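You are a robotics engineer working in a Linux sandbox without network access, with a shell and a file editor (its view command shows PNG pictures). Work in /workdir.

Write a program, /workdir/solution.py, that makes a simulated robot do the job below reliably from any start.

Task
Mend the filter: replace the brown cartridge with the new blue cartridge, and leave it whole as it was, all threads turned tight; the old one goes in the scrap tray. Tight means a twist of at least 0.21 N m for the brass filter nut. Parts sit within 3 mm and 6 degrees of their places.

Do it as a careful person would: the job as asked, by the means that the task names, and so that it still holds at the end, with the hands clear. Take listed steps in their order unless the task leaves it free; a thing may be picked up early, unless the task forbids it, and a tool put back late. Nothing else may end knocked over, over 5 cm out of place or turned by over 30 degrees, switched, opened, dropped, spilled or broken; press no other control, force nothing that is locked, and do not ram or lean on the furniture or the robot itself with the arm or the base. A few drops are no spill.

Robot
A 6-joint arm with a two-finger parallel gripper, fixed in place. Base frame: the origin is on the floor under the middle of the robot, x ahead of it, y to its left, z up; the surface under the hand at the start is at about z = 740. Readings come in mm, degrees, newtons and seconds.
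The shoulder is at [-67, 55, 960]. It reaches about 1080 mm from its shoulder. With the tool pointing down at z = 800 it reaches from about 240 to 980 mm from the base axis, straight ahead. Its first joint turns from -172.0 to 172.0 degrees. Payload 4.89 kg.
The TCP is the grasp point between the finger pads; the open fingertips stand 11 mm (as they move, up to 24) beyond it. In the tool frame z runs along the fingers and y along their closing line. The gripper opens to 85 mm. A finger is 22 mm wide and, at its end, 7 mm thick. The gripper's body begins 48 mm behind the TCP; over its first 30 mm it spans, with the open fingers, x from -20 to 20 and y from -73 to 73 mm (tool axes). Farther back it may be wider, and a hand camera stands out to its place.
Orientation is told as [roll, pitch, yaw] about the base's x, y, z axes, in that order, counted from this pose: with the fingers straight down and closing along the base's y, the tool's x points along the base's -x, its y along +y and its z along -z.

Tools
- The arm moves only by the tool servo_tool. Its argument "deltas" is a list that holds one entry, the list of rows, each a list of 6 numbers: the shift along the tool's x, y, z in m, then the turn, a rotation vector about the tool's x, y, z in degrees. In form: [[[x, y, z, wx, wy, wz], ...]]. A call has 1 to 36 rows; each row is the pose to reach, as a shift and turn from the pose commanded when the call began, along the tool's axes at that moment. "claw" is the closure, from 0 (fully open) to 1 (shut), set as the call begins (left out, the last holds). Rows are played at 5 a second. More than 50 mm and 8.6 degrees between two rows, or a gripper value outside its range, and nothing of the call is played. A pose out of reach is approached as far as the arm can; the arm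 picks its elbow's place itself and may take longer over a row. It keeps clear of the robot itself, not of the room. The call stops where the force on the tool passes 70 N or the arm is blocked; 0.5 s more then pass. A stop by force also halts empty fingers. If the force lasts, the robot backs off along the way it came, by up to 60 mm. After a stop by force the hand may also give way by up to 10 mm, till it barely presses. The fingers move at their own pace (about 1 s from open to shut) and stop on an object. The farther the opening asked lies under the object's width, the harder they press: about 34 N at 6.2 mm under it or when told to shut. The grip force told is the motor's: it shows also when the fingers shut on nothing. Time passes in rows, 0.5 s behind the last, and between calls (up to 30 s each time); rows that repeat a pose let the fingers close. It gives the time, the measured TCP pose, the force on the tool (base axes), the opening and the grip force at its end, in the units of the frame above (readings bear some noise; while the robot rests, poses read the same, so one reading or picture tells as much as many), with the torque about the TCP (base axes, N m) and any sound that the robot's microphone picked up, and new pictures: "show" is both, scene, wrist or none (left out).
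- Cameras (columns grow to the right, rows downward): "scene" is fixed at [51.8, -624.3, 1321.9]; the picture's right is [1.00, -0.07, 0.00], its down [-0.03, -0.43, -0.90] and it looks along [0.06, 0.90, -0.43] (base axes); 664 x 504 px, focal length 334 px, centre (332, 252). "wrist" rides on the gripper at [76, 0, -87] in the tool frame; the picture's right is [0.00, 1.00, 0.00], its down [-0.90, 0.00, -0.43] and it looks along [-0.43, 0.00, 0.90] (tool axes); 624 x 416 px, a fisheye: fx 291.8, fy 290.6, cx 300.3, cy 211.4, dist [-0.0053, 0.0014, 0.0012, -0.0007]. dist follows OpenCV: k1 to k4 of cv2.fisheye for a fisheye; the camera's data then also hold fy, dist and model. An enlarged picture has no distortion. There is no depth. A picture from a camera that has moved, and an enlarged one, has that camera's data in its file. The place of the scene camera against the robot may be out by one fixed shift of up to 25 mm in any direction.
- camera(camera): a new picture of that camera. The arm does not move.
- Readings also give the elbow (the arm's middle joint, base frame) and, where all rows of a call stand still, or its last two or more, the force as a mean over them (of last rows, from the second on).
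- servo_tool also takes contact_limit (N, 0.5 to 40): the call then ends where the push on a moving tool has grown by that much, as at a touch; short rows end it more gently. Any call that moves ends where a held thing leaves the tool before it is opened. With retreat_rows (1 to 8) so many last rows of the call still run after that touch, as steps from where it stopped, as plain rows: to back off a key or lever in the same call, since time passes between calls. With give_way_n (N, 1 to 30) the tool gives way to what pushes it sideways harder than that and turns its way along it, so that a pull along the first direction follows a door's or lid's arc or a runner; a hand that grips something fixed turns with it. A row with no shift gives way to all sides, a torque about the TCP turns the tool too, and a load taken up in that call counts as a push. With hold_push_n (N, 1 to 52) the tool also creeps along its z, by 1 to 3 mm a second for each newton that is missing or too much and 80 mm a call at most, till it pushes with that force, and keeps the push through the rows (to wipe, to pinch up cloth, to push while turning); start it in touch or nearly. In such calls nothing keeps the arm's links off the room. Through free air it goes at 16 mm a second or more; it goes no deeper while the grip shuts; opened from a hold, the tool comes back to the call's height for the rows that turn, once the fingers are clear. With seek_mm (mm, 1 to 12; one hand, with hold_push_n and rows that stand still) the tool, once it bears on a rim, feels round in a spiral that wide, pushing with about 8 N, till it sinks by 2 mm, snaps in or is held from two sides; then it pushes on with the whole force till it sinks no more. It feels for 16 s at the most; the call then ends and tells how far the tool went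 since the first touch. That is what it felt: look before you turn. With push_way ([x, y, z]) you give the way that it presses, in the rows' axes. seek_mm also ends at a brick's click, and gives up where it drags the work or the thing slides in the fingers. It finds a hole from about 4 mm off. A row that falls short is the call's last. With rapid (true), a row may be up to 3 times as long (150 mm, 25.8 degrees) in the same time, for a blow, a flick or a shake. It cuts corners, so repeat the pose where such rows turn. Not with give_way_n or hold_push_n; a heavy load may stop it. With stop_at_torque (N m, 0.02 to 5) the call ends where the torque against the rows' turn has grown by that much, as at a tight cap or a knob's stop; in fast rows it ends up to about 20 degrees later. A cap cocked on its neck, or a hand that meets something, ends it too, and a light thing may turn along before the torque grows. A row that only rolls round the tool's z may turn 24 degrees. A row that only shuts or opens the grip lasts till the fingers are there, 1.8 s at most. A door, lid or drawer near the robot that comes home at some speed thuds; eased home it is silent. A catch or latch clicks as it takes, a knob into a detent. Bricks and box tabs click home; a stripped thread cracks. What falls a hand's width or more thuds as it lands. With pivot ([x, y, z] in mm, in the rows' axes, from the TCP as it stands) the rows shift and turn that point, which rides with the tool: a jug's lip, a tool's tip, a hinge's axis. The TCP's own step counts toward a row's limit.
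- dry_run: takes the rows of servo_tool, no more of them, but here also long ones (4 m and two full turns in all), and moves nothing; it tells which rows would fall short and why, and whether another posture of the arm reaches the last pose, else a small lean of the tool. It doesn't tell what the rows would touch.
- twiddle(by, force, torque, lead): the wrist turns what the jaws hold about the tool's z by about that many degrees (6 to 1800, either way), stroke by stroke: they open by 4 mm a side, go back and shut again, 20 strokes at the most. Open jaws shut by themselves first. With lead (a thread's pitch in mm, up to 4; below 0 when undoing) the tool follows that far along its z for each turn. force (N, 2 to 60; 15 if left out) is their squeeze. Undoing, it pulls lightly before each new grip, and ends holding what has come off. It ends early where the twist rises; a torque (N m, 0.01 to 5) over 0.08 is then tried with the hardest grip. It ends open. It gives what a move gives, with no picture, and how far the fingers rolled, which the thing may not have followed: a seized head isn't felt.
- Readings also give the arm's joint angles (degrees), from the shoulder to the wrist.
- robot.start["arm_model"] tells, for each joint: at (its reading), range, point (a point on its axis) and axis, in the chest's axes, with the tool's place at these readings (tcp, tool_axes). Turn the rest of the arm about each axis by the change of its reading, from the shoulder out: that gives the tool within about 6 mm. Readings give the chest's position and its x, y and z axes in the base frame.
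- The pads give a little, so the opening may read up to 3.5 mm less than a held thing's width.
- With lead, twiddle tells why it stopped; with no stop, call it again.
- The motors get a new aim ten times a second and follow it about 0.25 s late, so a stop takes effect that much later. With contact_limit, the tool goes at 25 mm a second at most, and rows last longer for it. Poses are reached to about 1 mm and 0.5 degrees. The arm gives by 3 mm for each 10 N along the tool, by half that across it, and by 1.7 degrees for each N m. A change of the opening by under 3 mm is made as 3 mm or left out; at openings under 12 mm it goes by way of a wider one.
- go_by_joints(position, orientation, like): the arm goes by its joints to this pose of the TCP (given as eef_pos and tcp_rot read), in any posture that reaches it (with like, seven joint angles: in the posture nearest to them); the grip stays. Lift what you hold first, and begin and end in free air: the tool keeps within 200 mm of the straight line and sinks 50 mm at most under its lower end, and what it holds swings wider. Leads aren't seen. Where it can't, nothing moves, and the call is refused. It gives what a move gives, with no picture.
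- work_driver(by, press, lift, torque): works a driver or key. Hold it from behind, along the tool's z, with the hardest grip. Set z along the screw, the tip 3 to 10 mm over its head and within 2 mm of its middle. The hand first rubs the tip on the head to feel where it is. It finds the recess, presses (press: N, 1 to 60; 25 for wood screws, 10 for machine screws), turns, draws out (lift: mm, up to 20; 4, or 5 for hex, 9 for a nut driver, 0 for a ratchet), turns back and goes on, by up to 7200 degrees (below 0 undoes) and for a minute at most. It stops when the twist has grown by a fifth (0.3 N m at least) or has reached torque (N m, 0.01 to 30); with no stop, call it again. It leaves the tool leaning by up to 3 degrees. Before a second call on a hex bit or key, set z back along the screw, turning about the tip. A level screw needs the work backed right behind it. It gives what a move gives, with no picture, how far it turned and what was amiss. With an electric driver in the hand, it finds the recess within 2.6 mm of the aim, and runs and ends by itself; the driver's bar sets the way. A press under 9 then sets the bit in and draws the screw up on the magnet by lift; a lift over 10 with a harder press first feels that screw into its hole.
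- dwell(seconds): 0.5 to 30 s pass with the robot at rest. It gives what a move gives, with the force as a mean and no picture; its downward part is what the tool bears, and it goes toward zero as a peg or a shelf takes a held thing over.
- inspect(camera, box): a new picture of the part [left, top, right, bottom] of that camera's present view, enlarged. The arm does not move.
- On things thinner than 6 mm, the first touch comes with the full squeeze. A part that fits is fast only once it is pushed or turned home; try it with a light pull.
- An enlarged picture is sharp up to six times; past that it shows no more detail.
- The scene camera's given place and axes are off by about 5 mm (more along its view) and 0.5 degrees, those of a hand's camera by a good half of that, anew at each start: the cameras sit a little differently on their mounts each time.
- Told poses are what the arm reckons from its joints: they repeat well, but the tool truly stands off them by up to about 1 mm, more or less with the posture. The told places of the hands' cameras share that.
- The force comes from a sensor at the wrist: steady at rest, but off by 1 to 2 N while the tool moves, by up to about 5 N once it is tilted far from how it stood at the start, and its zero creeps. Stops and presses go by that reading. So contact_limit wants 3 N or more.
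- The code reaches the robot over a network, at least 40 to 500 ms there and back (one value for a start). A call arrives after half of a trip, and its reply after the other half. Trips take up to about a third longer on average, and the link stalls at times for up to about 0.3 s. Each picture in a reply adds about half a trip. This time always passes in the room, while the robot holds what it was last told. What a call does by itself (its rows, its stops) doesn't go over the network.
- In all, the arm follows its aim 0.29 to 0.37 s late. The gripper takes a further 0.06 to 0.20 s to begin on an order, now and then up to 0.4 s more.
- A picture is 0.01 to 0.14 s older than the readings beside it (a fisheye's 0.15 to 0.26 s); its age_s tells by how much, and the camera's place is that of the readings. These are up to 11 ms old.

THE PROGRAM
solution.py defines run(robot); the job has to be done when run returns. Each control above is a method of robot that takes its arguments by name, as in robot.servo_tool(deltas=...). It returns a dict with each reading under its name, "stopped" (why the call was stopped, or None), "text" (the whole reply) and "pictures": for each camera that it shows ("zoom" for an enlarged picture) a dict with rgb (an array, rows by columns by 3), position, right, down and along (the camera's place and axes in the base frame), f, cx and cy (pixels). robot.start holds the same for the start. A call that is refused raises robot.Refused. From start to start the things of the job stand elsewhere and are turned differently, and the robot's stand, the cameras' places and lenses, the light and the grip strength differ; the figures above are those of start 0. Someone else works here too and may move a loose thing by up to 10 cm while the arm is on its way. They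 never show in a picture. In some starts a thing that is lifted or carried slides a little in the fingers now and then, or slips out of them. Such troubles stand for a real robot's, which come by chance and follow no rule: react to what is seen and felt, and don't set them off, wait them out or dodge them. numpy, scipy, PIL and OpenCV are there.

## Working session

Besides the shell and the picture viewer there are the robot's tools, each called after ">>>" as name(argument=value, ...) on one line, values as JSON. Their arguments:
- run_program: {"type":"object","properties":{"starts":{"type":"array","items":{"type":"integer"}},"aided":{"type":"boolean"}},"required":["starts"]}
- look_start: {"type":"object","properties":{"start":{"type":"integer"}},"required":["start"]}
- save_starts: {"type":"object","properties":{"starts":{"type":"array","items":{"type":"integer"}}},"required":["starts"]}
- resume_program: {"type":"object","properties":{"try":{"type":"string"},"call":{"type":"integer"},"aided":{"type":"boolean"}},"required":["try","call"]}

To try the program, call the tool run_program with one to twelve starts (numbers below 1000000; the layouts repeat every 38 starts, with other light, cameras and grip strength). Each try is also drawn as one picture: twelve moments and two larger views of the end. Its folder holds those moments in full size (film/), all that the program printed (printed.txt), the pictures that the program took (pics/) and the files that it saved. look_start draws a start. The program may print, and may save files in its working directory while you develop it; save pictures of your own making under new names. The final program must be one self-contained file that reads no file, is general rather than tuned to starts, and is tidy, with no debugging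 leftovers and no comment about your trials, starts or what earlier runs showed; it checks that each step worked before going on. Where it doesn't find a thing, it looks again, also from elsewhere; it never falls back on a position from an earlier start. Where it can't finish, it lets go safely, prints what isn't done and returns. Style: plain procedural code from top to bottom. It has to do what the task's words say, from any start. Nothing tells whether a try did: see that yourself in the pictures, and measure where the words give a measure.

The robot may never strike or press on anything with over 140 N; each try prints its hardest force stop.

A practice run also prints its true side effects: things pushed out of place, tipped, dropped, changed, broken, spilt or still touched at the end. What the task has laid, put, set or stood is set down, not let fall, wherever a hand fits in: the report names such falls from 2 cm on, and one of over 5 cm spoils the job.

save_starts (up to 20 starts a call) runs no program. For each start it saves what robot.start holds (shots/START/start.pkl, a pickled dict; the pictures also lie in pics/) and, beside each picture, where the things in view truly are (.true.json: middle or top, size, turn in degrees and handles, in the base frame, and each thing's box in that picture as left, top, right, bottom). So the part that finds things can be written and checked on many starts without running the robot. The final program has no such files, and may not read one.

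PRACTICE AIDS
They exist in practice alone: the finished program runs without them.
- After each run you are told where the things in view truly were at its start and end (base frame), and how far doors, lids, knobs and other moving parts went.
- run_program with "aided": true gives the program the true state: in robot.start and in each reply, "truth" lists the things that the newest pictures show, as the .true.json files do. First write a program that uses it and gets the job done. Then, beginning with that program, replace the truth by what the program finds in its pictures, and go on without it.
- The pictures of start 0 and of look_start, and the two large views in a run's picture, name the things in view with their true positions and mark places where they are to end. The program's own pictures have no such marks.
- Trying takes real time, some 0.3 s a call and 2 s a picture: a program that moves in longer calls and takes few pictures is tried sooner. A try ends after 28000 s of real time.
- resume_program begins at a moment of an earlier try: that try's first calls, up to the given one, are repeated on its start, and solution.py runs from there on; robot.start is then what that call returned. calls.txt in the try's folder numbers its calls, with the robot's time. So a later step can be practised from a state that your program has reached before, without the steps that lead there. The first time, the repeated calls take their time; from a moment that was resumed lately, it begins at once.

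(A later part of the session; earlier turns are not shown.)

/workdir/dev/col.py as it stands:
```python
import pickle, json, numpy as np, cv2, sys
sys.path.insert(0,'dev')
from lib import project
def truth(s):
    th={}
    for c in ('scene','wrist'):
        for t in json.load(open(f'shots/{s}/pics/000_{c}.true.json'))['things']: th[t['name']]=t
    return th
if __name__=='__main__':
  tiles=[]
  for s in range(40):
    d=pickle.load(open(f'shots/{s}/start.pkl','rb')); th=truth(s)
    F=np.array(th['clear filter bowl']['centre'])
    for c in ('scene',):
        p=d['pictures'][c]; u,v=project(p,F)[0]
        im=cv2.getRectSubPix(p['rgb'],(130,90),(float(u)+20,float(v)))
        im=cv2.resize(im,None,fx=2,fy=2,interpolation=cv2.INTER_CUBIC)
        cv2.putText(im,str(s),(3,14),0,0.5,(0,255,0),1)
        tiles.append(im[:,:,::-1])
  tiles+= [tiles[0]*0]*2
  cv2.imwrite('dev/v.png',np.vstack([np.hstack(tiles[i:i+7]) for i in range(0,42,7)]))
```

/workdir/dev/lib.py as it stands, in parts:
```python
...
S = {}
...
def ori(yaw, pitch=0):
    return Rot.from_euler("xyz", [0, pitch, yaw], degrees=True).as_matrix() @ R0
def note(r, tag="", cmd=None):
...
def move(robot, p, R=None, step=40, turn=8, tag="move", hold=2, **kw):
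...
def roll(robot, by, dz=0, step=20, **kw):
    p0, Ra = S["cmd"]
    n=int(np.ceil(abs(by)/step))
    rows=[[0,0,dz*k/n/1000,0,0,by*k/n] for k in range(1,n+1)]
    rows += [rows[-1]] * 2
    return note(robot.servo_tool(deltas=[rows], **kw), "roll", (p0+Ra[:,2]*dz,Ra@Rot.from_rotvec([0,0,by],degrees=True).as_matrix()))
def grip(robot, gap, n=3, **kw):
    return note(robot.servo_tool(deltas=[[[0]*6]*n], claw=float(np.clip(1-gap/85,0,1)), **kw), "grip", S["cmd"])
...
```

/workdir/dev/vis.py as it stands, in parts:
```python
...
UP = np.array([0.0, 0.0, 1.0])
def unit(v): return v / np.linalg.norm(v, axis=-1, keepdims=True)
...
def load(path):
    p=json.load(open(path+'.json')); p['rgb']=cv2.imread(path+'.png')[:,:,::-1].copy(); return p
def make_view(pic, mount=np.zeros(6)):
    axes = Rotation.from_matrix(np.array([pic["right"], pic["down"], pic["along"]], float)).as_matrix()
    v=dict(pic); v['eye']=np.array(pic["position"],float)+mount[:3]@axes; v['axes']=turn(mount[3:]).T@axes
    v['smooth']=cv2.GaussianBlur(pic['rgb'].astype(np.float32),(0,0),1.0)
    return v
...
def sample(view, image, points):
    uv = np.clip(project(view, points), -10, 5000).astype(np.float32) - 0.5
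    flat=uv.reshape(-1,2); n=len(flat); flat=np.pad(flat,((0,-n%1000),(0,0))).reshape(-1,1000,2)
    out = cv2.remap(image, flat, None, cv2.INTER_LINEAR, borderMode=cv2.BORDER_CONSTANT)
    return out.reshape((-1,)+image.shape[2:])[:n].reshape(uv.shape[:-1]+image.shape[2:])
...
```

View /workdir/dev/v.png

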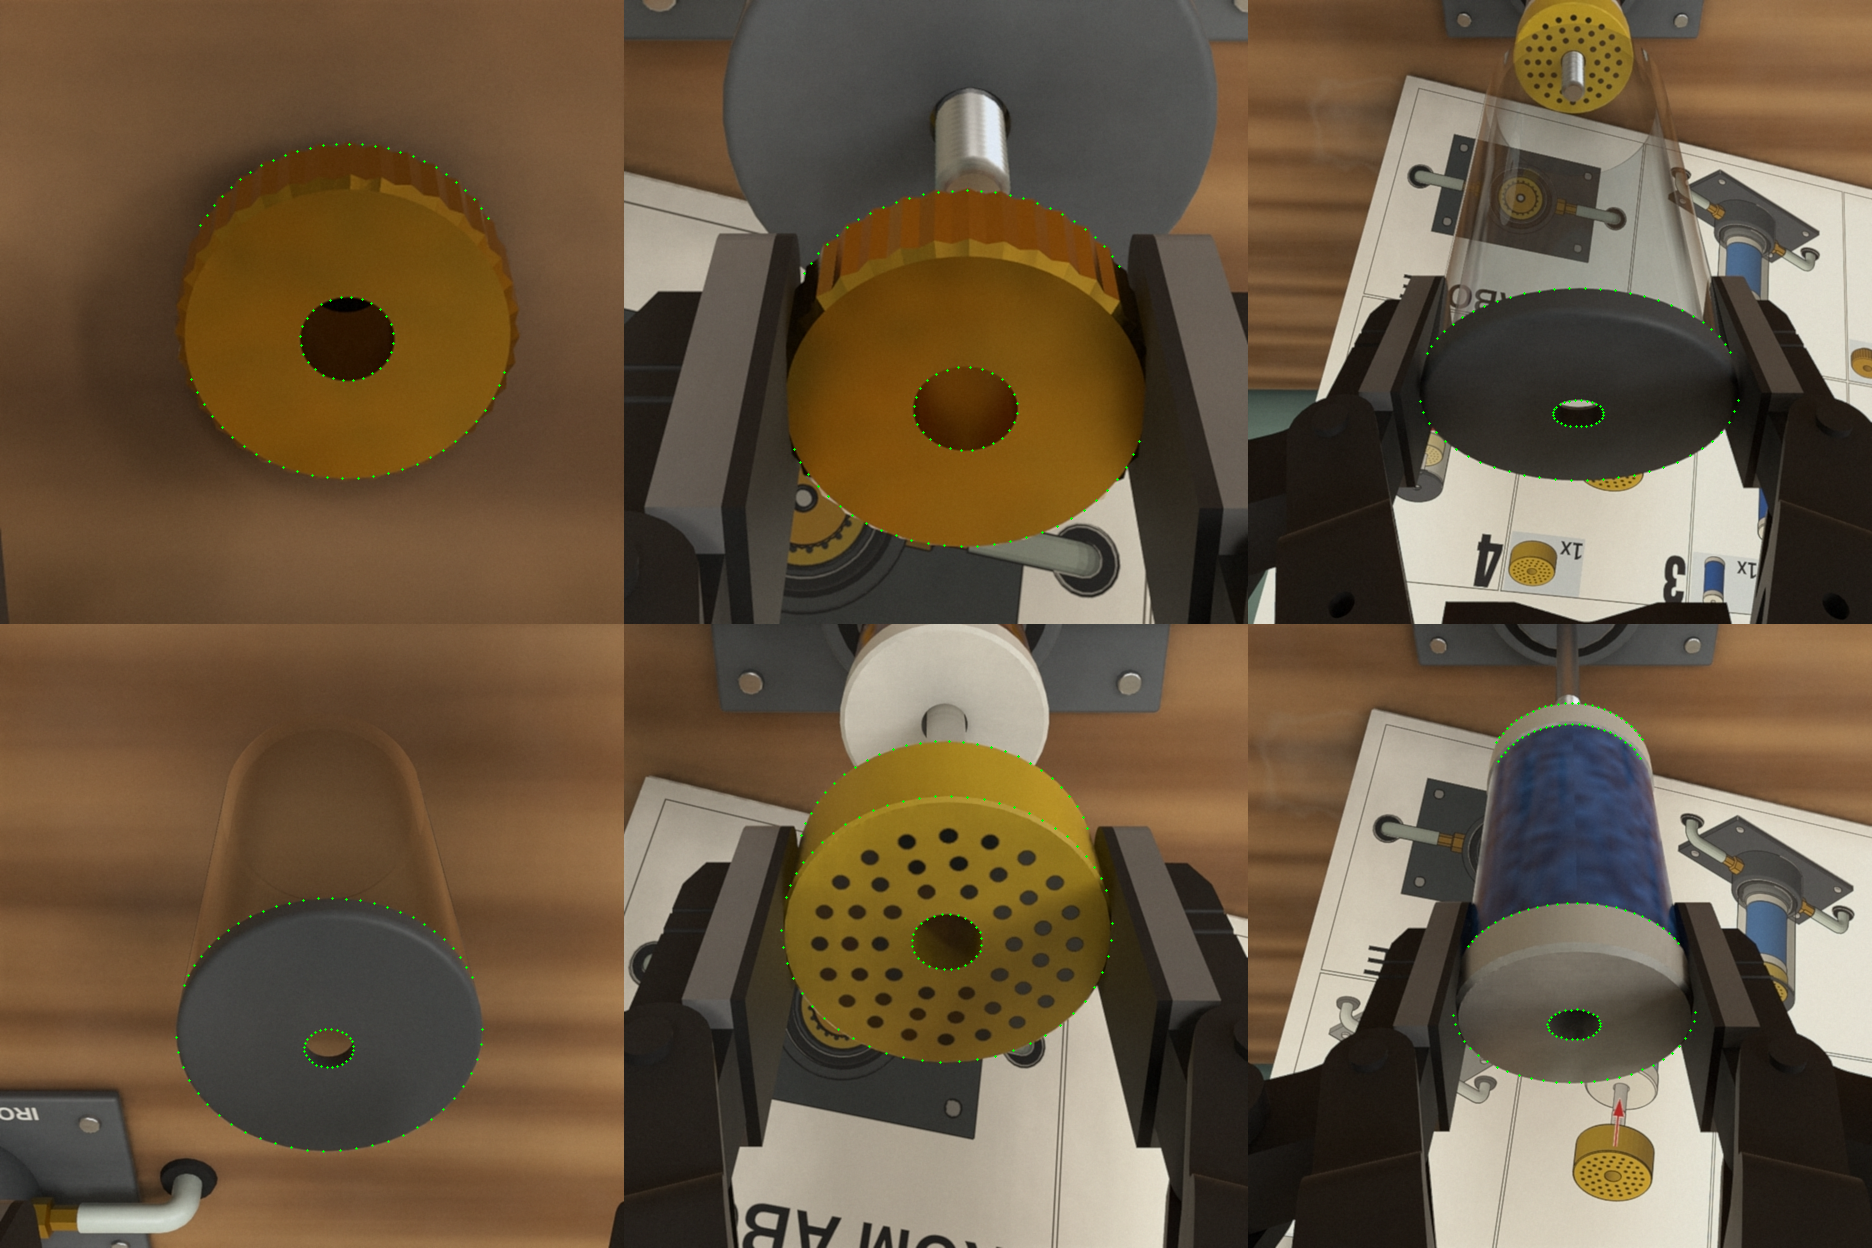

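```bash
cd /workdir; cat > dev/coarse.py <<'E'
import sys,pickle,time; sys.path.insert(0,'dev')
from vis import *
from col import truth
np.set_printoptions(precision=2,suppress=True,linewidth=200)
def ramp(x, low, high): return np.clip((x - low) / (high - low), 0, 1)
def colour_maps(rgb):
    c = np.log(cv2.GaussianBlur(rgb.astype(np.float32), (0, 0), 0.7) + 4)
    a, b, light = c[..., 0] - c[..., 1], c[..., 1] - c[..., 2], c.max(2)
    warm=a+b
    lit=ramp(light,np.log(30),np.log(45))
    maps = dict(
        wood=ramp(warm, .38, .5) * ramp(a, .1, .17)* ramp(a, .62, .5) * ramp(b, .9, .72) * lit,
        brass=ramp(b, .7, .95) * ramp(a, .75, .6) * lit,
        brown=ramp(warm, .45, .7) * ramp(a, .2, .35)*lit,
        red=ramp(a, .55, .75) * ramp(b, .65, .5) * lit,
        blue=ramp(warm, -.2, -.45) * ramp(b,-.1,-.25)* lit,
        grey=ramp(abs(warm-.05), .45, .3) * ramp(light, np.log(150), np.log(115)) * lit,
        white=ramp(abs(warm-.05), .45, .3) * ramp(light, np.log(90), np.log(125)))
    return {k: v.astype(np.float32) for k, v in maps.items()}
# colour, radii, heights, middle, half
LOOKS={
 'filter':[('brass',(7,11),(155,),0,150),('brown',(20,),(62,75,88),0,25),('grey',(34,),(8,18,28),0,60),('grey',(39,),(4,),0,90),('wood',(125,150),(0,),0,100)],
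 'cart':[('white',(9,15),(75,),0,150),('blue',(20,),(20,35,50),0,35),('wood',(40,50),(0,),0,70)],
 'tray':[('red',(25,40,52),(4,),0,170),('wood',(115,130),(0,),0,170)],
}
def likeness(view, looks, spots):
    toward = unit((view["eye"] - spots) * [1, 1, 0]); side = np.cross(UP, toward)
    score = np.ones(len(spots)); alive=np.arange(len(spots))
    for colour, radii, heights, middle, half in looks:
        r, h, a = (g.ravel()[None, :, None] for g in np.meshgrid(radii, heights, np.radians(middle + half * np.linspace(-1, 1, 7))))
        pts = spots[alive, None] + r * (np.cos(a) * toward[alive, None] + np.sin(a) * side[alive, None]) + h * UP
        score[alive] *= sample(view, view["maps"][colour], pts).mean(1)
        alive=alive[score[alive]>0.005]
        if not len(alive): break
    return score
if __name__=='__main__':
  g=np.arange(-1100,1100,5.); X,Y=np.meshgrid(g,g); m=(np.hypot(X,Y)<1120)&(np.hypot(X,Y)>300); spots=np.c_[X[m],Y[m],np.full(m.sum(),740.)]
  for s in range(40):
    d=pickle.load(open(f'shots/{s}/start.pkl','rb')); th=truth(s)
    tru={'filter':th['clear filter bowl']['centre'],'cart':th['blue cartridge']['centre'],'tray':th['scrap']['top']}
    line=f'{s:2d}'; t0=time.time()
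    for c in ('scene','wrist'):
        v=make_view(d['pictures'][c]); v['maps']=colour_maps(v['rgb'])
        for k in LOOKS:
            sc=likeness(v,LOOKS[k],spots); dist=np.linalg.norm(spots[:,:2]-tru[k][:2],axis=1)
            near=dist<100; i=np.argmax(sc*near)
            line+=f' | {k[:4]} {sc[i]:.2f} {dist[i] if sc[i]>0 else 0:3.0f} ({sc[~near].max():.2f})'
    print(line,f'{time.time()-t0:.1f}')
E
python3 dev/coarse.py
```

```text
 0 | filt 0.02  32 (0.00) | cart 0.92  25 (0.02) | tray 0.91  15 (0.40) | filt 0.28   5 (0.00) | cart 0.79  10 (0.00) | tray 0.83  21 (0.33) 1.7
 1 | filt 0.20  34 (0.00) | cart 0.79  21 (0.02) | tray 0.97  35 (0.36) | filt 0.69   5 (0.00) | cart 0.87   2 (0.02) | tray 0.96  30 (0.32) 1.5
 2 | filt 0.00   0 (0.00) | cart 0.84  14 (0.00) | tray 0.91  50 (0.40) | filt 0.57   1 (0.00) | cart 0.99   3 (0.00) | tray 1.00  19 (0.37) 1.3
 3 | filt 0.07  26 (0.00) | cart 0.98   3 (0.01) | tray 0.96  14 (0.38) | filt 0.24  15 (0.00) | cart 1.00   5 (0.02) | tray 0.42  60 (0.19) 1.2
 4 | filt 0.01  29 (0.00) | cart 0.27  22 (0.00) | tray 0.93  15 (0.39) | filt 0.00   0 (0.00) | cart 0.36  13 (0.00) | tray 1.00   9 (0.40) 1.4
 5 | filt 0.06  11 (0.00) | cart 1.00   6 (0.00) | tray 0.95  40 (0.50) | filt 0.13   5 (0.00) | cart 0.14   4 (0.03) | tray 0.77  21 (0.27) 1.3
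 6 | filt 0.31  27 (0.00) | cart 0.94  13 (0.02) | tray 1.00   3 (0.34) | filt 0.66   0 (0.00) | cart 1.00   8 (0.01) | tray 0.97  20 (0.36) 1.4
 7 | filt 0.00   0 (0.00) | cart 0.87  28 (0.00) | tray 0.91  10 (0.34) | filt 0.66   4 (0.00) | cart 1.00   7 (0.00) | tray 0.93  18 (0.42) 1.4
 8 | filt 0.09  81 (0.01) | cart 0.89  52 (0.25) | tray 0.89  54 (0.37) | filt 0.12  31 (0.00) | cart 0.98  10 (0.00) | tray 0.77  36 (0.30) 1.2
 9 | filt 0.00   0 (0.00) | cart 0.81  34 (0.01) | tray 0.87  57 (0.50) | filt 0.24  22 (0.00) | cart 1.00   3 (0.00) | tray 0.91  30 (0.30) 1.4
10 | filt 0.26  22 (0.00) | cart 0.67  22 (0.00) | tray 0.97  35 (0.44) | filt 0.30  10 (0.00) | cart 0.90   8 (0.00) | tray 0.71  35 (0.37) 1.4
11 | filt 0.00   0 (0.00) | cart 0.87  21 (0.01) | tray 0.94  43 (0.45) | filt 0.23   5 (0.00) | cart 0.00  56 (0.02) | tray 0.06  76 (0.06) 1.3
12 | filt 0.03  55 (0.00) | cart 0.85  20 (0.01) | tray 0.90  29 (0.30) | filt 0.40   1 (0.00) | cart 1.00   4 (0.00) | tray 0.91  21 (0.27) 1.4
13 | filt 0.06  47 (0.00) | cart 0.90  27 (0.02) | tray 0.91  31 (0.35) | filt 0.31   6 (0.00) | cart 0.99   7 (0.00) | tray 0.98  36 (0.31) 1.4
14 | filt 0.00   0 (0.00) | cart 0.90  33 (0.03) | tray 0.89  18 (0.36) | filt 0.08   6 (0.00) | cart 0.88  12 (0.02) | tray 0.56  36 (0.30) 1.3
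15 | filt 0.06  41 (0.00) | cart 0.85  13 (0.00) | tray 0.92  31 (0.38) | filt 0.00  69 (0.00) | cart 0.94   9 (0.00) | tray 1.00  26 (0.41) 1.4
16 | filt 0.01  54 (0.00) | cart 0.88  22 (0.00) | tray 0.96  11 (0.34) | filt 0.71   7 (0.00) | cart 0.95   6 (0.01) | tray 0.98  18 (0.37) 1.4
17 | filt 0.20  25 (0.00) | cart 1.00  23 (0.01) | tray 0.97   0 (0.37) | filt 0.08  11 (0.00) | cart 0.73  11 (0.02) | tray 0.79  25 (0.30) 1.3
18 | filt 0.08  15 (0.00) | cart 0.99   3 (0.03) | tray 0.92  32 (0.38) | filt 0.47   5 (0.00) | cart 0.89   6 (0.02) | tray 0.98  35 (0.38) 1.5
19 | filt 0.00   0 (0.00) | cart 0.94  46 (0.08) | tray 0.71  68 (0.39) | filt 0.00   0 (0.00) | cart 1.00   4 (0.03) | tray 0.99  31 (0.39) 1.5
20 | filt 0.08  11 (0.00) | cart 0.82  13 (0.00) | tray 0.93   5 (0.29) | filt 0.57   5 (0.00) | cart 1.00   2 (0.02) | tray 1.00  30 (0.36) 1.3
21 | filt 0.35  16 (0.00) | cart 0.30  14 (0.00) | tray 1.00  14 (0.31) | filt 0.00   0 (0.00) | cart 1.00  13 (0.00) | tray 0.33 100 (0.33) 1.4
22 | filt 0.02  11 (0.00) | cart 0.99  13 (0.02) | tray 0.87  17 (0.39) | filt 0.38   7 (0.00) | cart 0.74   4 (0.06) | tray 0.85  11 (0.28) 1.5
23 | filt 0.00   0 (0.00) | cart 0.93   4 (0.02) | tray 0.84  36 (0.35) | filt 0.11   6 (0.00) | cart 0.92  10 (0.01) | tray 0.99  41 (0.42) 1.5
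24 | filt 0.00   0 (0.00) | cart 0.99  11 (0.00) | tray 0.93  16 (0.36) | filt 0.00   0 (0.00) | cart 0.47   5 (0.04) | tray 0.83  18 (0.27) 1.4
25 | filt 0.08  20 (0.00) | cart 0.99  12 (0.01) | tray 0.92  38 (0.46) | filt 0.51   6 (0.00) | cart 0.29   5 (0.01) | tray 1.00  34 (0.39) 1.4
26 | filt 0.01  18 (0.00) | cart 0.89  10 (0.00) | tray 0.93  15 (0.37) | filt 0.49   5 (0.00) | cart 0.95   5 (0.01) | tray 0.98  33 (0.33) 1.3
27 | filt 0.60  11 (0.00) | cart 1.00  13 (0.00) | tray 0.97  26 (0.35) | filt 0.33   1 (0.00) | cart 1.00   2 (0.00) | tray 0.34  77 (0.18) 1.6
28 | filt 0.01  48 (0.00) | cart 0.80  19 (0.02) | tray 0.87  18 (0.23) | filt 0.46   5 (0.00) | cart 1.00   7 (0.00) | tray 0.97  44 (0.44) 1.5
29 | filt 0.04  26 (0.01) | cart 0.89  16 (0.01) | tray 0.99  30 (0.42) | filt 0.20   6 (0.00) | cart 0.92   8 (0.00) | tray 0.91  17 (0.35) 1.5
30 | filt 0.05  27 (0.00) | cart 0.90  14 (0.00) | tray 0.95   7 (0.31) | filt 0.34  15 (0.00) | cart 0.98   7 (0.01) | tray 0.70  51 (0.37) 1.5
31 | filt 0.09  28 (0.00) | cart 1.00  21 (0.00) | tray 0.88  34 (0.38) | filt 0.41   4 (0.00) | cart 0.95   6 (0.00) | tray 0.98  31 (0.36) 1.7
32 | filt 0.00   0 (0.00) | cart 0.91  10 (0.04) | tray 0.89  54 (0.44) | filt 0.09  13 (0.00) | cart 0.99   2 (0.00) | tray 0.95  20 (0.33) 1.4
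33 | filt 0.00  73 (0.00) | cart 0.99  39 (0.04) | tray 0.92  49 (0.43) | filt 0.00   0 (0.00) | cart 0.05  16 (0.00) | tray 1.00  21 (0.26) 1.5
34 | filt 0.00  36 (0.00) | cart 0.93  15 (0.01) | tray 0.94  29 (0.39) | filt 0.55   7 (0.00) | cart 0.96   1 (0.08) | tray 0.86  23 (0.30) 1.5
35 | filt 0.05  16 (0.00) | cart 0.00  48 (0.03) | tray 1.00  31 (0.38) | filt 0.30   4 (0.00) | cart 0.58   4 (0.02) | tray 1.00  32 (0.25) 1.8
36 | filt 0.12  20 (0.00) | cart 0.93  10 (0.00) | tray 0.89  59 (0.58) | filt 0.32   4 (0.00) | cart 0.57   4 (0.01) | tray 1.00  23 (0.29) 1.4
37 | filt 0.00  70 (0.00) | cart 0.86  38 (0.01) | tray 0.87  36 (0.33) | filt 0.08  12 (0.00) | cart 0.00  80 (0.00) | tray 0.95  32 (0.34) 1.4
38 | filt 0.01  38 (0.00) | cart 0.90  50 (0.21) | tray 0.90  74 (0.73) | filt 0.31   7 (0.00) | cart 0.00  72 (0.00) | tray 0.97  26 (0.31) 1.5
39 | filt 0.13  32 (0.00) | cart 0.98  11 (0.02) | tray 0.90  35 (0.43) | filt 0.78   5 (0.00) | cart 0.64   2 (0.05) | tray 1.00  25 (0.35) 1.6
```

```bash
cd /workdir; cat > dev/plan.py <<'E'
import sys,pickle; sys.path.insert(0,'dev')
from vis import *
from col import truth
tiles=[]
for s in range(38):
    d=pickle.load(open(f'shots/{s}/start.pkl','rb')); th=truth(s)
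    F=np.array(th['clear filter bowl']['centre']); y=np.radians(th['clear filter bowl']['yaw'])
    ex=np.array([np.cos(y),np.sin(y),0]); ey=np.array([-np.sin(y),np.cos(y),0]); F0=np.r_[F[:2],740]
    U,V=np.meshgrid(np.arange(-400,500,3.5),np.arange(350,-480,-3.5))
    P=F0+U[...,None]*ex+V[...,None]*ey
    v=make_view(d['pictures']['scene']); im=sample(v,v['rgb'],P)[:,:,::-1].copy()
    def px(Q): Q=np.r_[Q[:2],740]-F0; return int((Q@ex+400)/3.5),int((350-Q@ey)/3.5)
    cv2.circle(im,px(F),8,(0,255,0),1); cv2.circle(im,px(np.array(th['blue cartridge']['centre'])),6,(255,255,0),1)
    r=np.array([60,0,0])-F0; cv2.line(im,px(F),px(F0+r/np.linalg.norm(r[:2])*200),(0,255,255),1)
    cv2.putText(im,str(s),(3,14),0,0.5,(0,255,0),1); tiles.append(im)
tiles+=[tiles[0]*0]*4
cv2.imwrite('dev/v.png',np.vstack([np.hstack(tiles[i:i+7]) for i in range(0,42,7)]))
E
python3 dev/plan.py
```

```text
(no output)
```

View /workdir/dev/v.png

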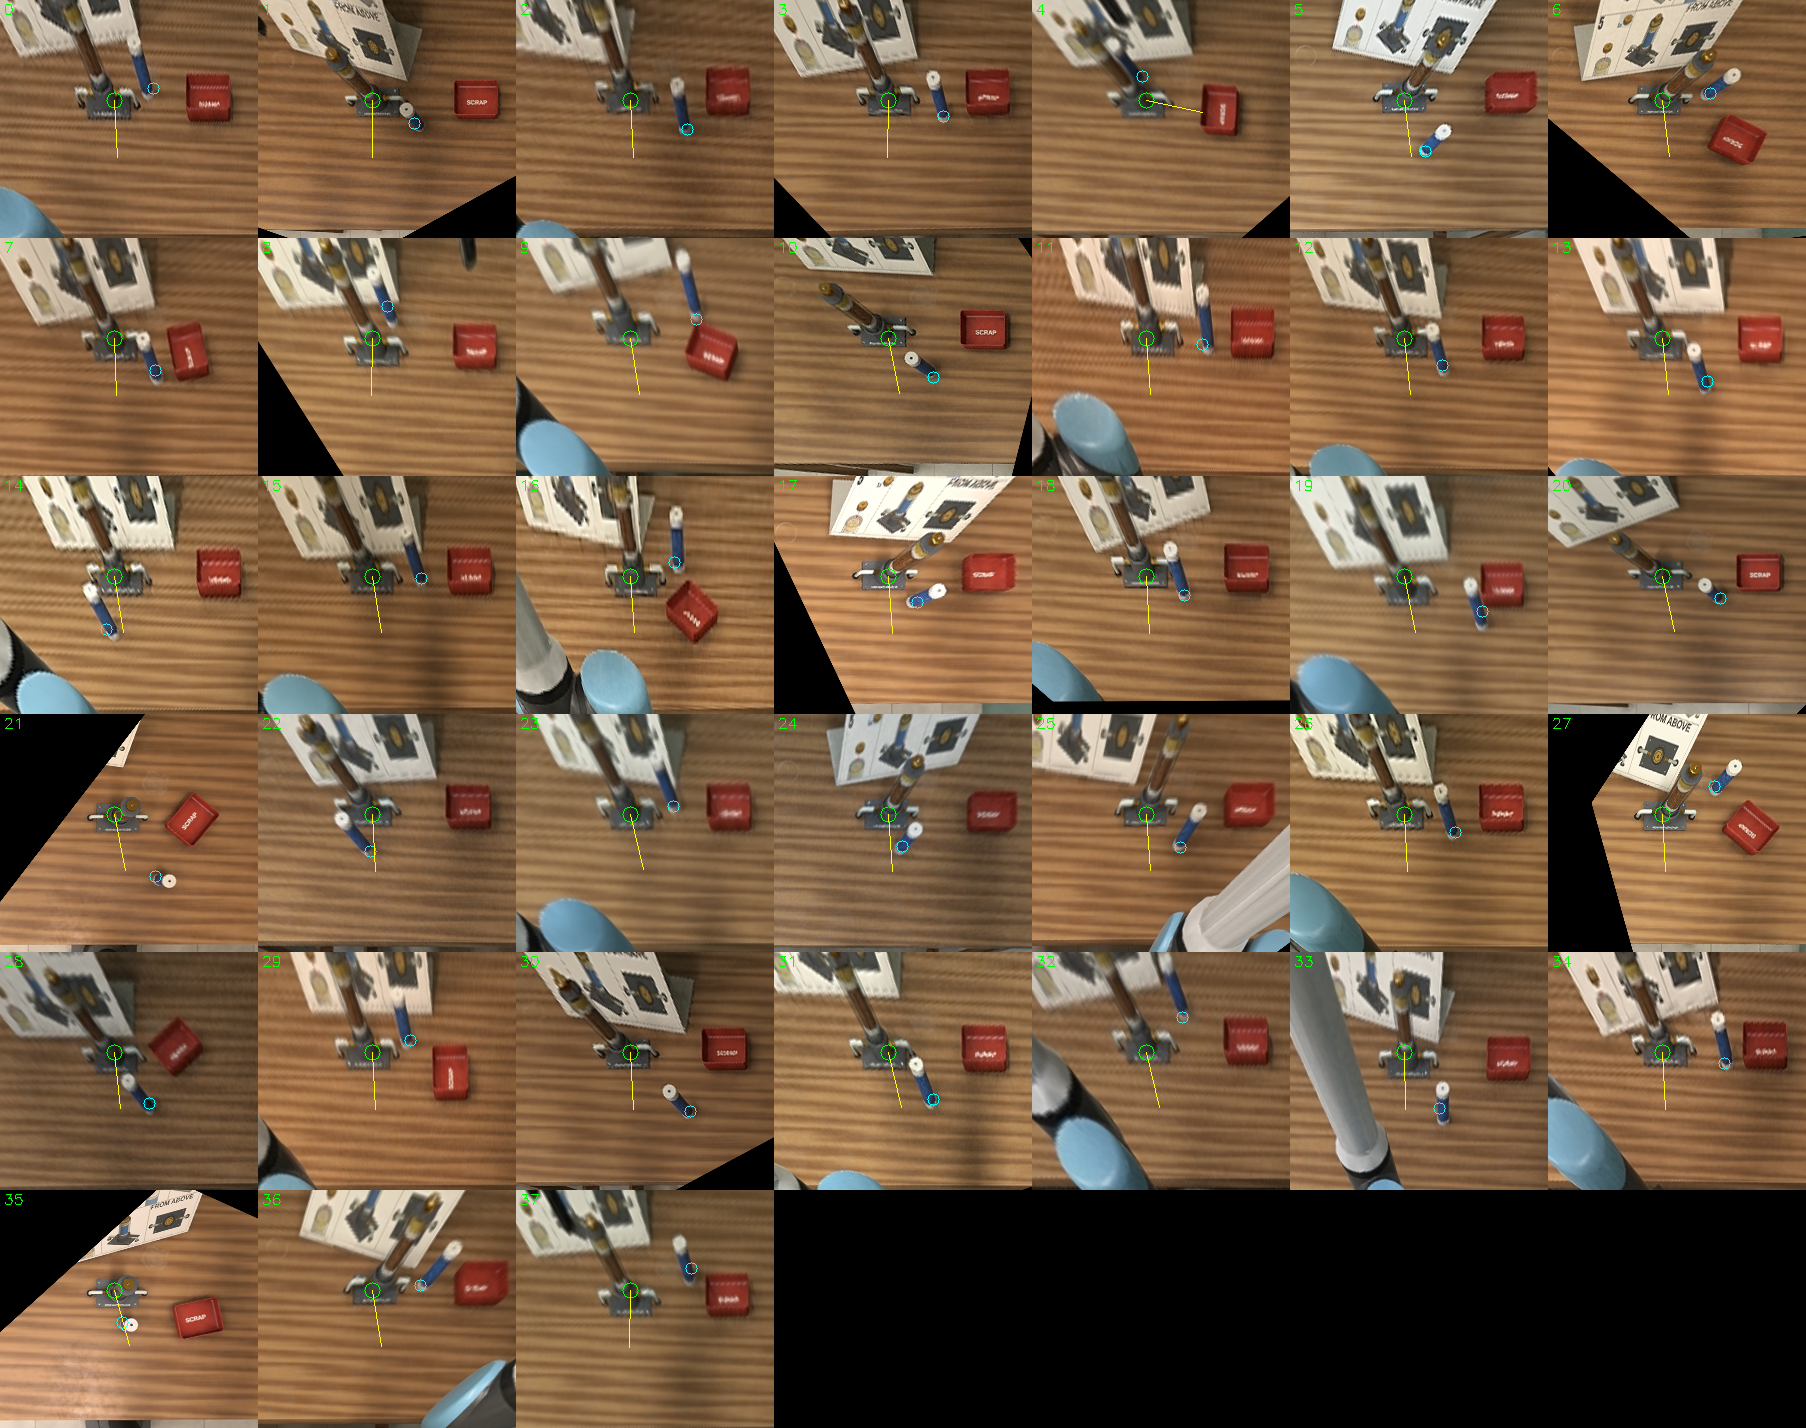

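```bash
cd /workdir; cat dev/lib.py > solution.py; cat >> solution.py <<'E'
def run(robot):
    note(robot.start)
    for k in range(12):
        r=roll(robot,5,step=2.5)
        print({k:v for k,v in r.items() if "sound" in k or "heard" in k})
    r=robot.dwell(seconds=1); print(r["text"])
    grip(robot,50); move(robot,[735,0,960],ori(0))
    for rows in ([[0,0,-0.02,0,0,0]], [[0,0,-0.02,0,0,0],[-0.3,0,-0.02,0,0,0]], [[0,0,0,0,0,175]]):
        r=robot.dry_run(deltas=[rows]); print({k:v for k,v in r.items()})
    move(robot,[735,0,925],ori(0),claw=1-40/85)
    move(robot,[735,0.9,895],ori(0),step=1,contact_limit=3,tag="touch")
    print(S["r"]["text"])
    move(robot,[735,0,960],ori(0))
    p=np.array([735,0,960.])
    for d in ([0,0.3,0],[0,0.6,0],[0,0.9,0],[0,0.5,0],[0,0,0],[0.3,0,0],[0.6,0,0],[0.9,0,0],[0.5,0,0],[0,0,0]):
        move(robot,p+d,hold=1)
E
grep -n "" runs/009_start1/calls.txt | tail -4
```

```text
209:209 443.4 s servo_tool
210:210 445.1 s servo_tool
211:211 447.6 s servo_tool
212:212 449.1 s servo_tool
```

>>> resume_program(try="009_start1", call=210)

```text
start 1: the program ran to its end; ended at 488 s after 31 calls; force stops 0; side effects: none; picture: runs/010_start1/film.png
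truly, at the start (base frame, mm): blue cartridge middle [653.0, -146.0, 777.0], turned 44.0 degrees; strainer disc middle [735.0, 0.0, 867.0], turned -90.0 degrees; clear filter bowl middle [735.0, 0.0, 828.0], turned -90.0 degrees; brass filter nut middle [735.0, 0.0, 888.0], turned -90.0 degrees; brown cartridge middle [735.0, 0.0, 822.0], turned -90.0 degrees; scrap top [735.0, -350.0, 744.0], turned -90.0 degrees
truly, at the end (base frame, mm): blue cartridge middle [736.0, 0.0, 822.0], turned 44.0 degrees; strainer disc middle [736.0, 0.0, 867.0], turned -90.0 degrees; clear filter bowl middle [734.0, 1.0, 828.0], turned -91.0 degrees; brass filter nut middle [735.0, 0.0, 888.0], turned 114.0 degrees; brown cartridge middle [734.0, -350.0, 781.0], turned -89.0 degrees; scrap top [735.0, -350.0, 744.0], turned -90.0 degrees; leaflet middle [959.0, 73.0, 873.0], turned -106.0 degrees; scrap tray middle [735.0, -350.0, 752.0], turned -90.0 degrees
h': '', 'pictures': {}}
move t 470.2 p [734.6, 0.3, 925.9] [0.1, 0.0, -0.7] e [-0.4  0.3  0.9] [ 0.1 -0.  -0.7] F [1.1, -0.35, -0.19] T [0.06, 0.1, 0.0] gap 39.8 0.0 
touch t 475.6 p [734.7, 0.1, 904.1] [0.1, 0.0, -0.7] e [0. 0. 0.] [0. 0. 0.] F [0.3, 0.4, 0.9] T [-0.05, 0.05, 0.01] gap 39.8 0.1 STOP stopped in row 24: the force on the tool changed by as much 
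time: 475.6
eef_pos: [734.7, 0.1, 904.1]
tcp_rot: [0.1, 0.0, -0.7]
wrist_force: [0.3, 0.4, 0.9]
wrist_torque: [-0.05, 0.05, 0.01]
finger_gap: 39.8
grasp_force: 0.1
joint angles: [-11.5, 30.2, 0.0, 87.3, 117.5, 90.0, -10.8]
elbow: [270.9, -36.0, 1327.0]
joints allow a turn about the tool's z of: [180.0, -160.0]
chest position: [0.0, 0.0, 960.0]
chest axes: [[1.0, 0.0, 0.0], [0.0, 1.0, 0.0], [0.0, 0.0, 1.0]]
stopped in row 24: the force on the tool changed by as much as was asked; the commanded pose now lies on the row's line, as far along as the tool got
move t 477.1 p [735.4, 0.6, 960.4] [-0.4, -0.1, -0.2] e [0.4 0.6 0.4] [-0.4 -0.1 -0.2] F [0.45, 0.13, -0.29] T [-0.03, 0.08, 0.0] gap 39.8 0.0 
move t 478.1 p [735.4, 0.6, 960.3] [-0.3, -0.1, -0.2] e [0.4 0.3 0.3] [-0.3 -0.1 -0.2] F [0.5, 0.1, -0.6] T [-0.03, 0.07, 0.01] gap 39.8 0.0 
move t 479.2 p [734.8, 1.6, 960.4] [-0.4, -0.1, -0.2] e [-0.2  1.   0.4] [-0.4 -0.1 -0.2] F [0.6, 0.3, -0.3] T [-0.04, 0.08, 0.0] gap 39.8 0.0 
move t 480.3 p [734.8, 1.6, 960.4] [-0.3, -0.1, -0.2] e [-0.2  0.7  0.4] [-0.3 -0.1 -0.2] F [0.9, 0.5, -0.3] T [-0.07, 0.12, 0.0] gap 39.8 0.0 
move t 481.4 p [734.8, 1.6, 960.4] [-0.3, -0.1, -0.2] e [-0.2  1.1  0.4] [-0.3 -0.1 -0.2] F [0.7, 0.4, -0.5] T [-0.06, 0.11, 0.01] gap 39.8 0.1 
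move t 482.5 p [735.4, 0.7, 960.4] [-0.3, -0.1, -0.2] e [0.4 0.7 0.4] [-0.3 -0.1 -0.2] F [0.5, 0.2, -0.3] T [-0.03, 0.07, -0.01] gap 39.8 0.2 
move t 483.6 p [735.4, 0.8, 960.4] [-0.3, -0.1, -0.2] e [0.1 0.8 0.4] [-0.3 -0.1 -0.2] F [0.6, 0.0, -0.3] T [0.0, 0.08, -0.01] gap 39.8 0.1 
move t 484.7 p [735.4, 0.8, 960.4] [-0.3, -0.1, -0.2] e [-0.2  0.8  0.4] [-0.3 -0.1 -0.2] F [0.6, 0.8, -0.4] T [-0.11, 0.07, -0.01] gap 39.8 0.1 
move t 485.8 p [735.4, 0.8, 960.4] [-0.3, -0.1, -0.2] e [-0.5  0.8  0.4] [-0.3 -0.1 -0.2] F [0.5, 0.6, -0.3] T [-0.08, 0.08, 0.0] gap 39.8 0.0 
move t 486.9 p [735.4, 0.8, 960.4] [-0.3, -0.1, -0.2] e [-0.1  0.8  0.4] [-0.3 -0.1 -0.2] F [0.8, 0.6, -0.5] T [-0.08, 0.12, 0.0] gap 39.8 0.2 
move t 487.9 p [735.4, 0.8, 960.4] [-0.3, -0.1, -0.2] e [0.4 0.8 0.4] [-0.3 -0.1 -0.2] F [0.7, 0.7, -0.3] T [-0.09, 0.1, 0.0] gap 39.8 0.0
```

```bash
cd /workdir; D=$(ls -d runs/* | tail -1); echo $D; grep -v '^{}' $D/printed.txt | head -14| sed -e 's/ e \[.*\] F/ F/' | cut -c1-200
```

```text
runs/010_start1
 t 445.1 p [735.1, 0.9, 907.3] [0.2, -0.1, 46.5] F [0.38, -0.35, -3.11] T [-0.22, -0.07, 0.41] gap 30.4 30.7 
roll t 446.6 p [735.2, 0.9, 907.2] [0.2, -0.1, 41.6] F [0.46, -0.4, -3.09] T [-0.29, 0.0, 0.5] gap 30.8 31.6 
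roll t 448.1 p [735.3, 1.0, 907.0] [0.2, -0.1, 36.5] F [0.46, -0.39, -3.36] T [-0.02, 0.05, 0.45] gap 31.2 33.4 
roll t 449.6 p [735.2, 1.0, 906.6] [0.2, -0.1, 31.2] F [0.27, -0.55, -3.53] T [0.17, 0.15, 0.32] gap 31.6 34.2 
roll t 451.1 p [735.1, 0.9, 906.6] [0.1, 0.0, 26.2] F [-0.15, -0.91, -3.38] T [0.06, 0.02, 0.18] gap 32.0 34.9 
roll t 452.6 p [735.3, 1.0, 906.6] [0.1, 0.0, 20.9] F [0.76, -0.12, -2.98] T [0.16, 0.14, 0.13] gap 31.6 34.3 
roll t 454.1 p [734.8, 0.8, 906.6] [0.0, 0.0, 15.8] F [0.37, 0.07, -2.83] T [-0.02, 0.11, 0.13] gap 31.6 33.3 
roll t 455.6 p [735.0, 0.9, 906.7] [0.0, 0.0, 10.5] F [0.85, 0.14, -3.15] T [0.02, 0.16, -0.01] gap 30.8 31.2 
roll t 457.1 p [735.1, 0.9, 906.9] [0.1, 0.1, 6.4] F [0.28, -0.7, -2.97] T [-0.1, 0.1, 0.44] gap 30.4 30.6 
roll t 458.5 p [735.4, 0.9, 906.8] [0.1, 0.1, 1.3] F [1.4, -0.81, -3.32] T [-0.11, 0.21, 0.39] gap 31.2 32.7 
roll t 460.0 p [734.9, 0.8, 906.6] [0.2, 0.0, -3.9] F [-0.19, 0.13, -2.96] T [-0.24, 0.16, 0.29] gap 31.6 34.0 
roll t 461.5 p [734.9, 0.9, 906.6] [0.1, 0.1, -9.0] F [0.3, -0.29, -3.33] T [0.35, 0.08, 0.17] gap 32.0 34.7 
roll t 463.0 p [735.0, 0.8, 906.5] [0.1, 0.1, -14.2] F [0.7, -0.46, -3.48] T [0.06, 0.09, 0.27] gap 32.0 34.4 
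time: 464.6
```

```bash
cd /workdir; grep "^{'" runs/010_start1/printed.txt | cut -c1-700; python3 - <<'E'
import pickle,numpy as np
for s in (0,4,11):
    m=pickle.load(open(f'/workdir/shots/{s}/start.pkl','rb'))['arm_model']; p=np.array(m['point']); print(m['at'],p.tolist(),m['tcp'])
E
```

```text
{'stopped': None, 'text': 'every row is in reach', 'every row is in reach': '', 'pictures': {}}
{'stopped': None, 'text': 'would fall short: row 2 (row 2: joint 3 at its end (1 is at the shoulder); short by 90.0 mm and 0.0 degrees; no clear posture reaches the last pose from here)', 'would fall short': 'row 2 (row 2: joint 3 at its end (1 is at the shoulder); short by 90.0 mm and 0.0 degrees; no clear posture reaches the last pose from here)', 'pictures': {}}
{'stopped': None, 'text': 'every row is in reach', 'every row is in reach': '', 'pictures': {}}
[66.63, 7.55, 0.0, 83.98, 91.56, 89.99, 66.65] [[60.0, 0.0, 0.0], [-66.7, 54.7, 0.0], [-66.7, 54.7, 0.0], [75.7, 54.0, 421.3], [231.1, 413.7, 410.9], [114.5, 464.1, 410.9], [154.2, 556.0, 310.9]] [154.2, 556.0, 168.9]
[-4.0, -0.67, 0.0, 98.87, 98.24, 89.98, -4.04] [[60.0, 0.0, 0.0], [69.6, 137.7, 0.0], [69.6, 137.7, 0.0], [55.6, 7.3, 425.0], [442.6, -19.7, 369.0], [451.5, 107.0, 369.0], [551.3, 100.0, 269.1]] [551.4, 100.1, 127.0]
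[114.56, 0.28, 0.0, 84.58, 84.94, 89.78, 114.58] [[60.0, 0.0, 0.0], [-65.5, -57.4, 0.0], [-65.5, -57.4, 0.0], [52.8, -1.0, 425.0], [-109.5, 354.1, 460.1], [-225.0, 301.3, 460.1], [-267.0, 392.2, 360.2]] [-267.5, 392.2, 218.2]
```

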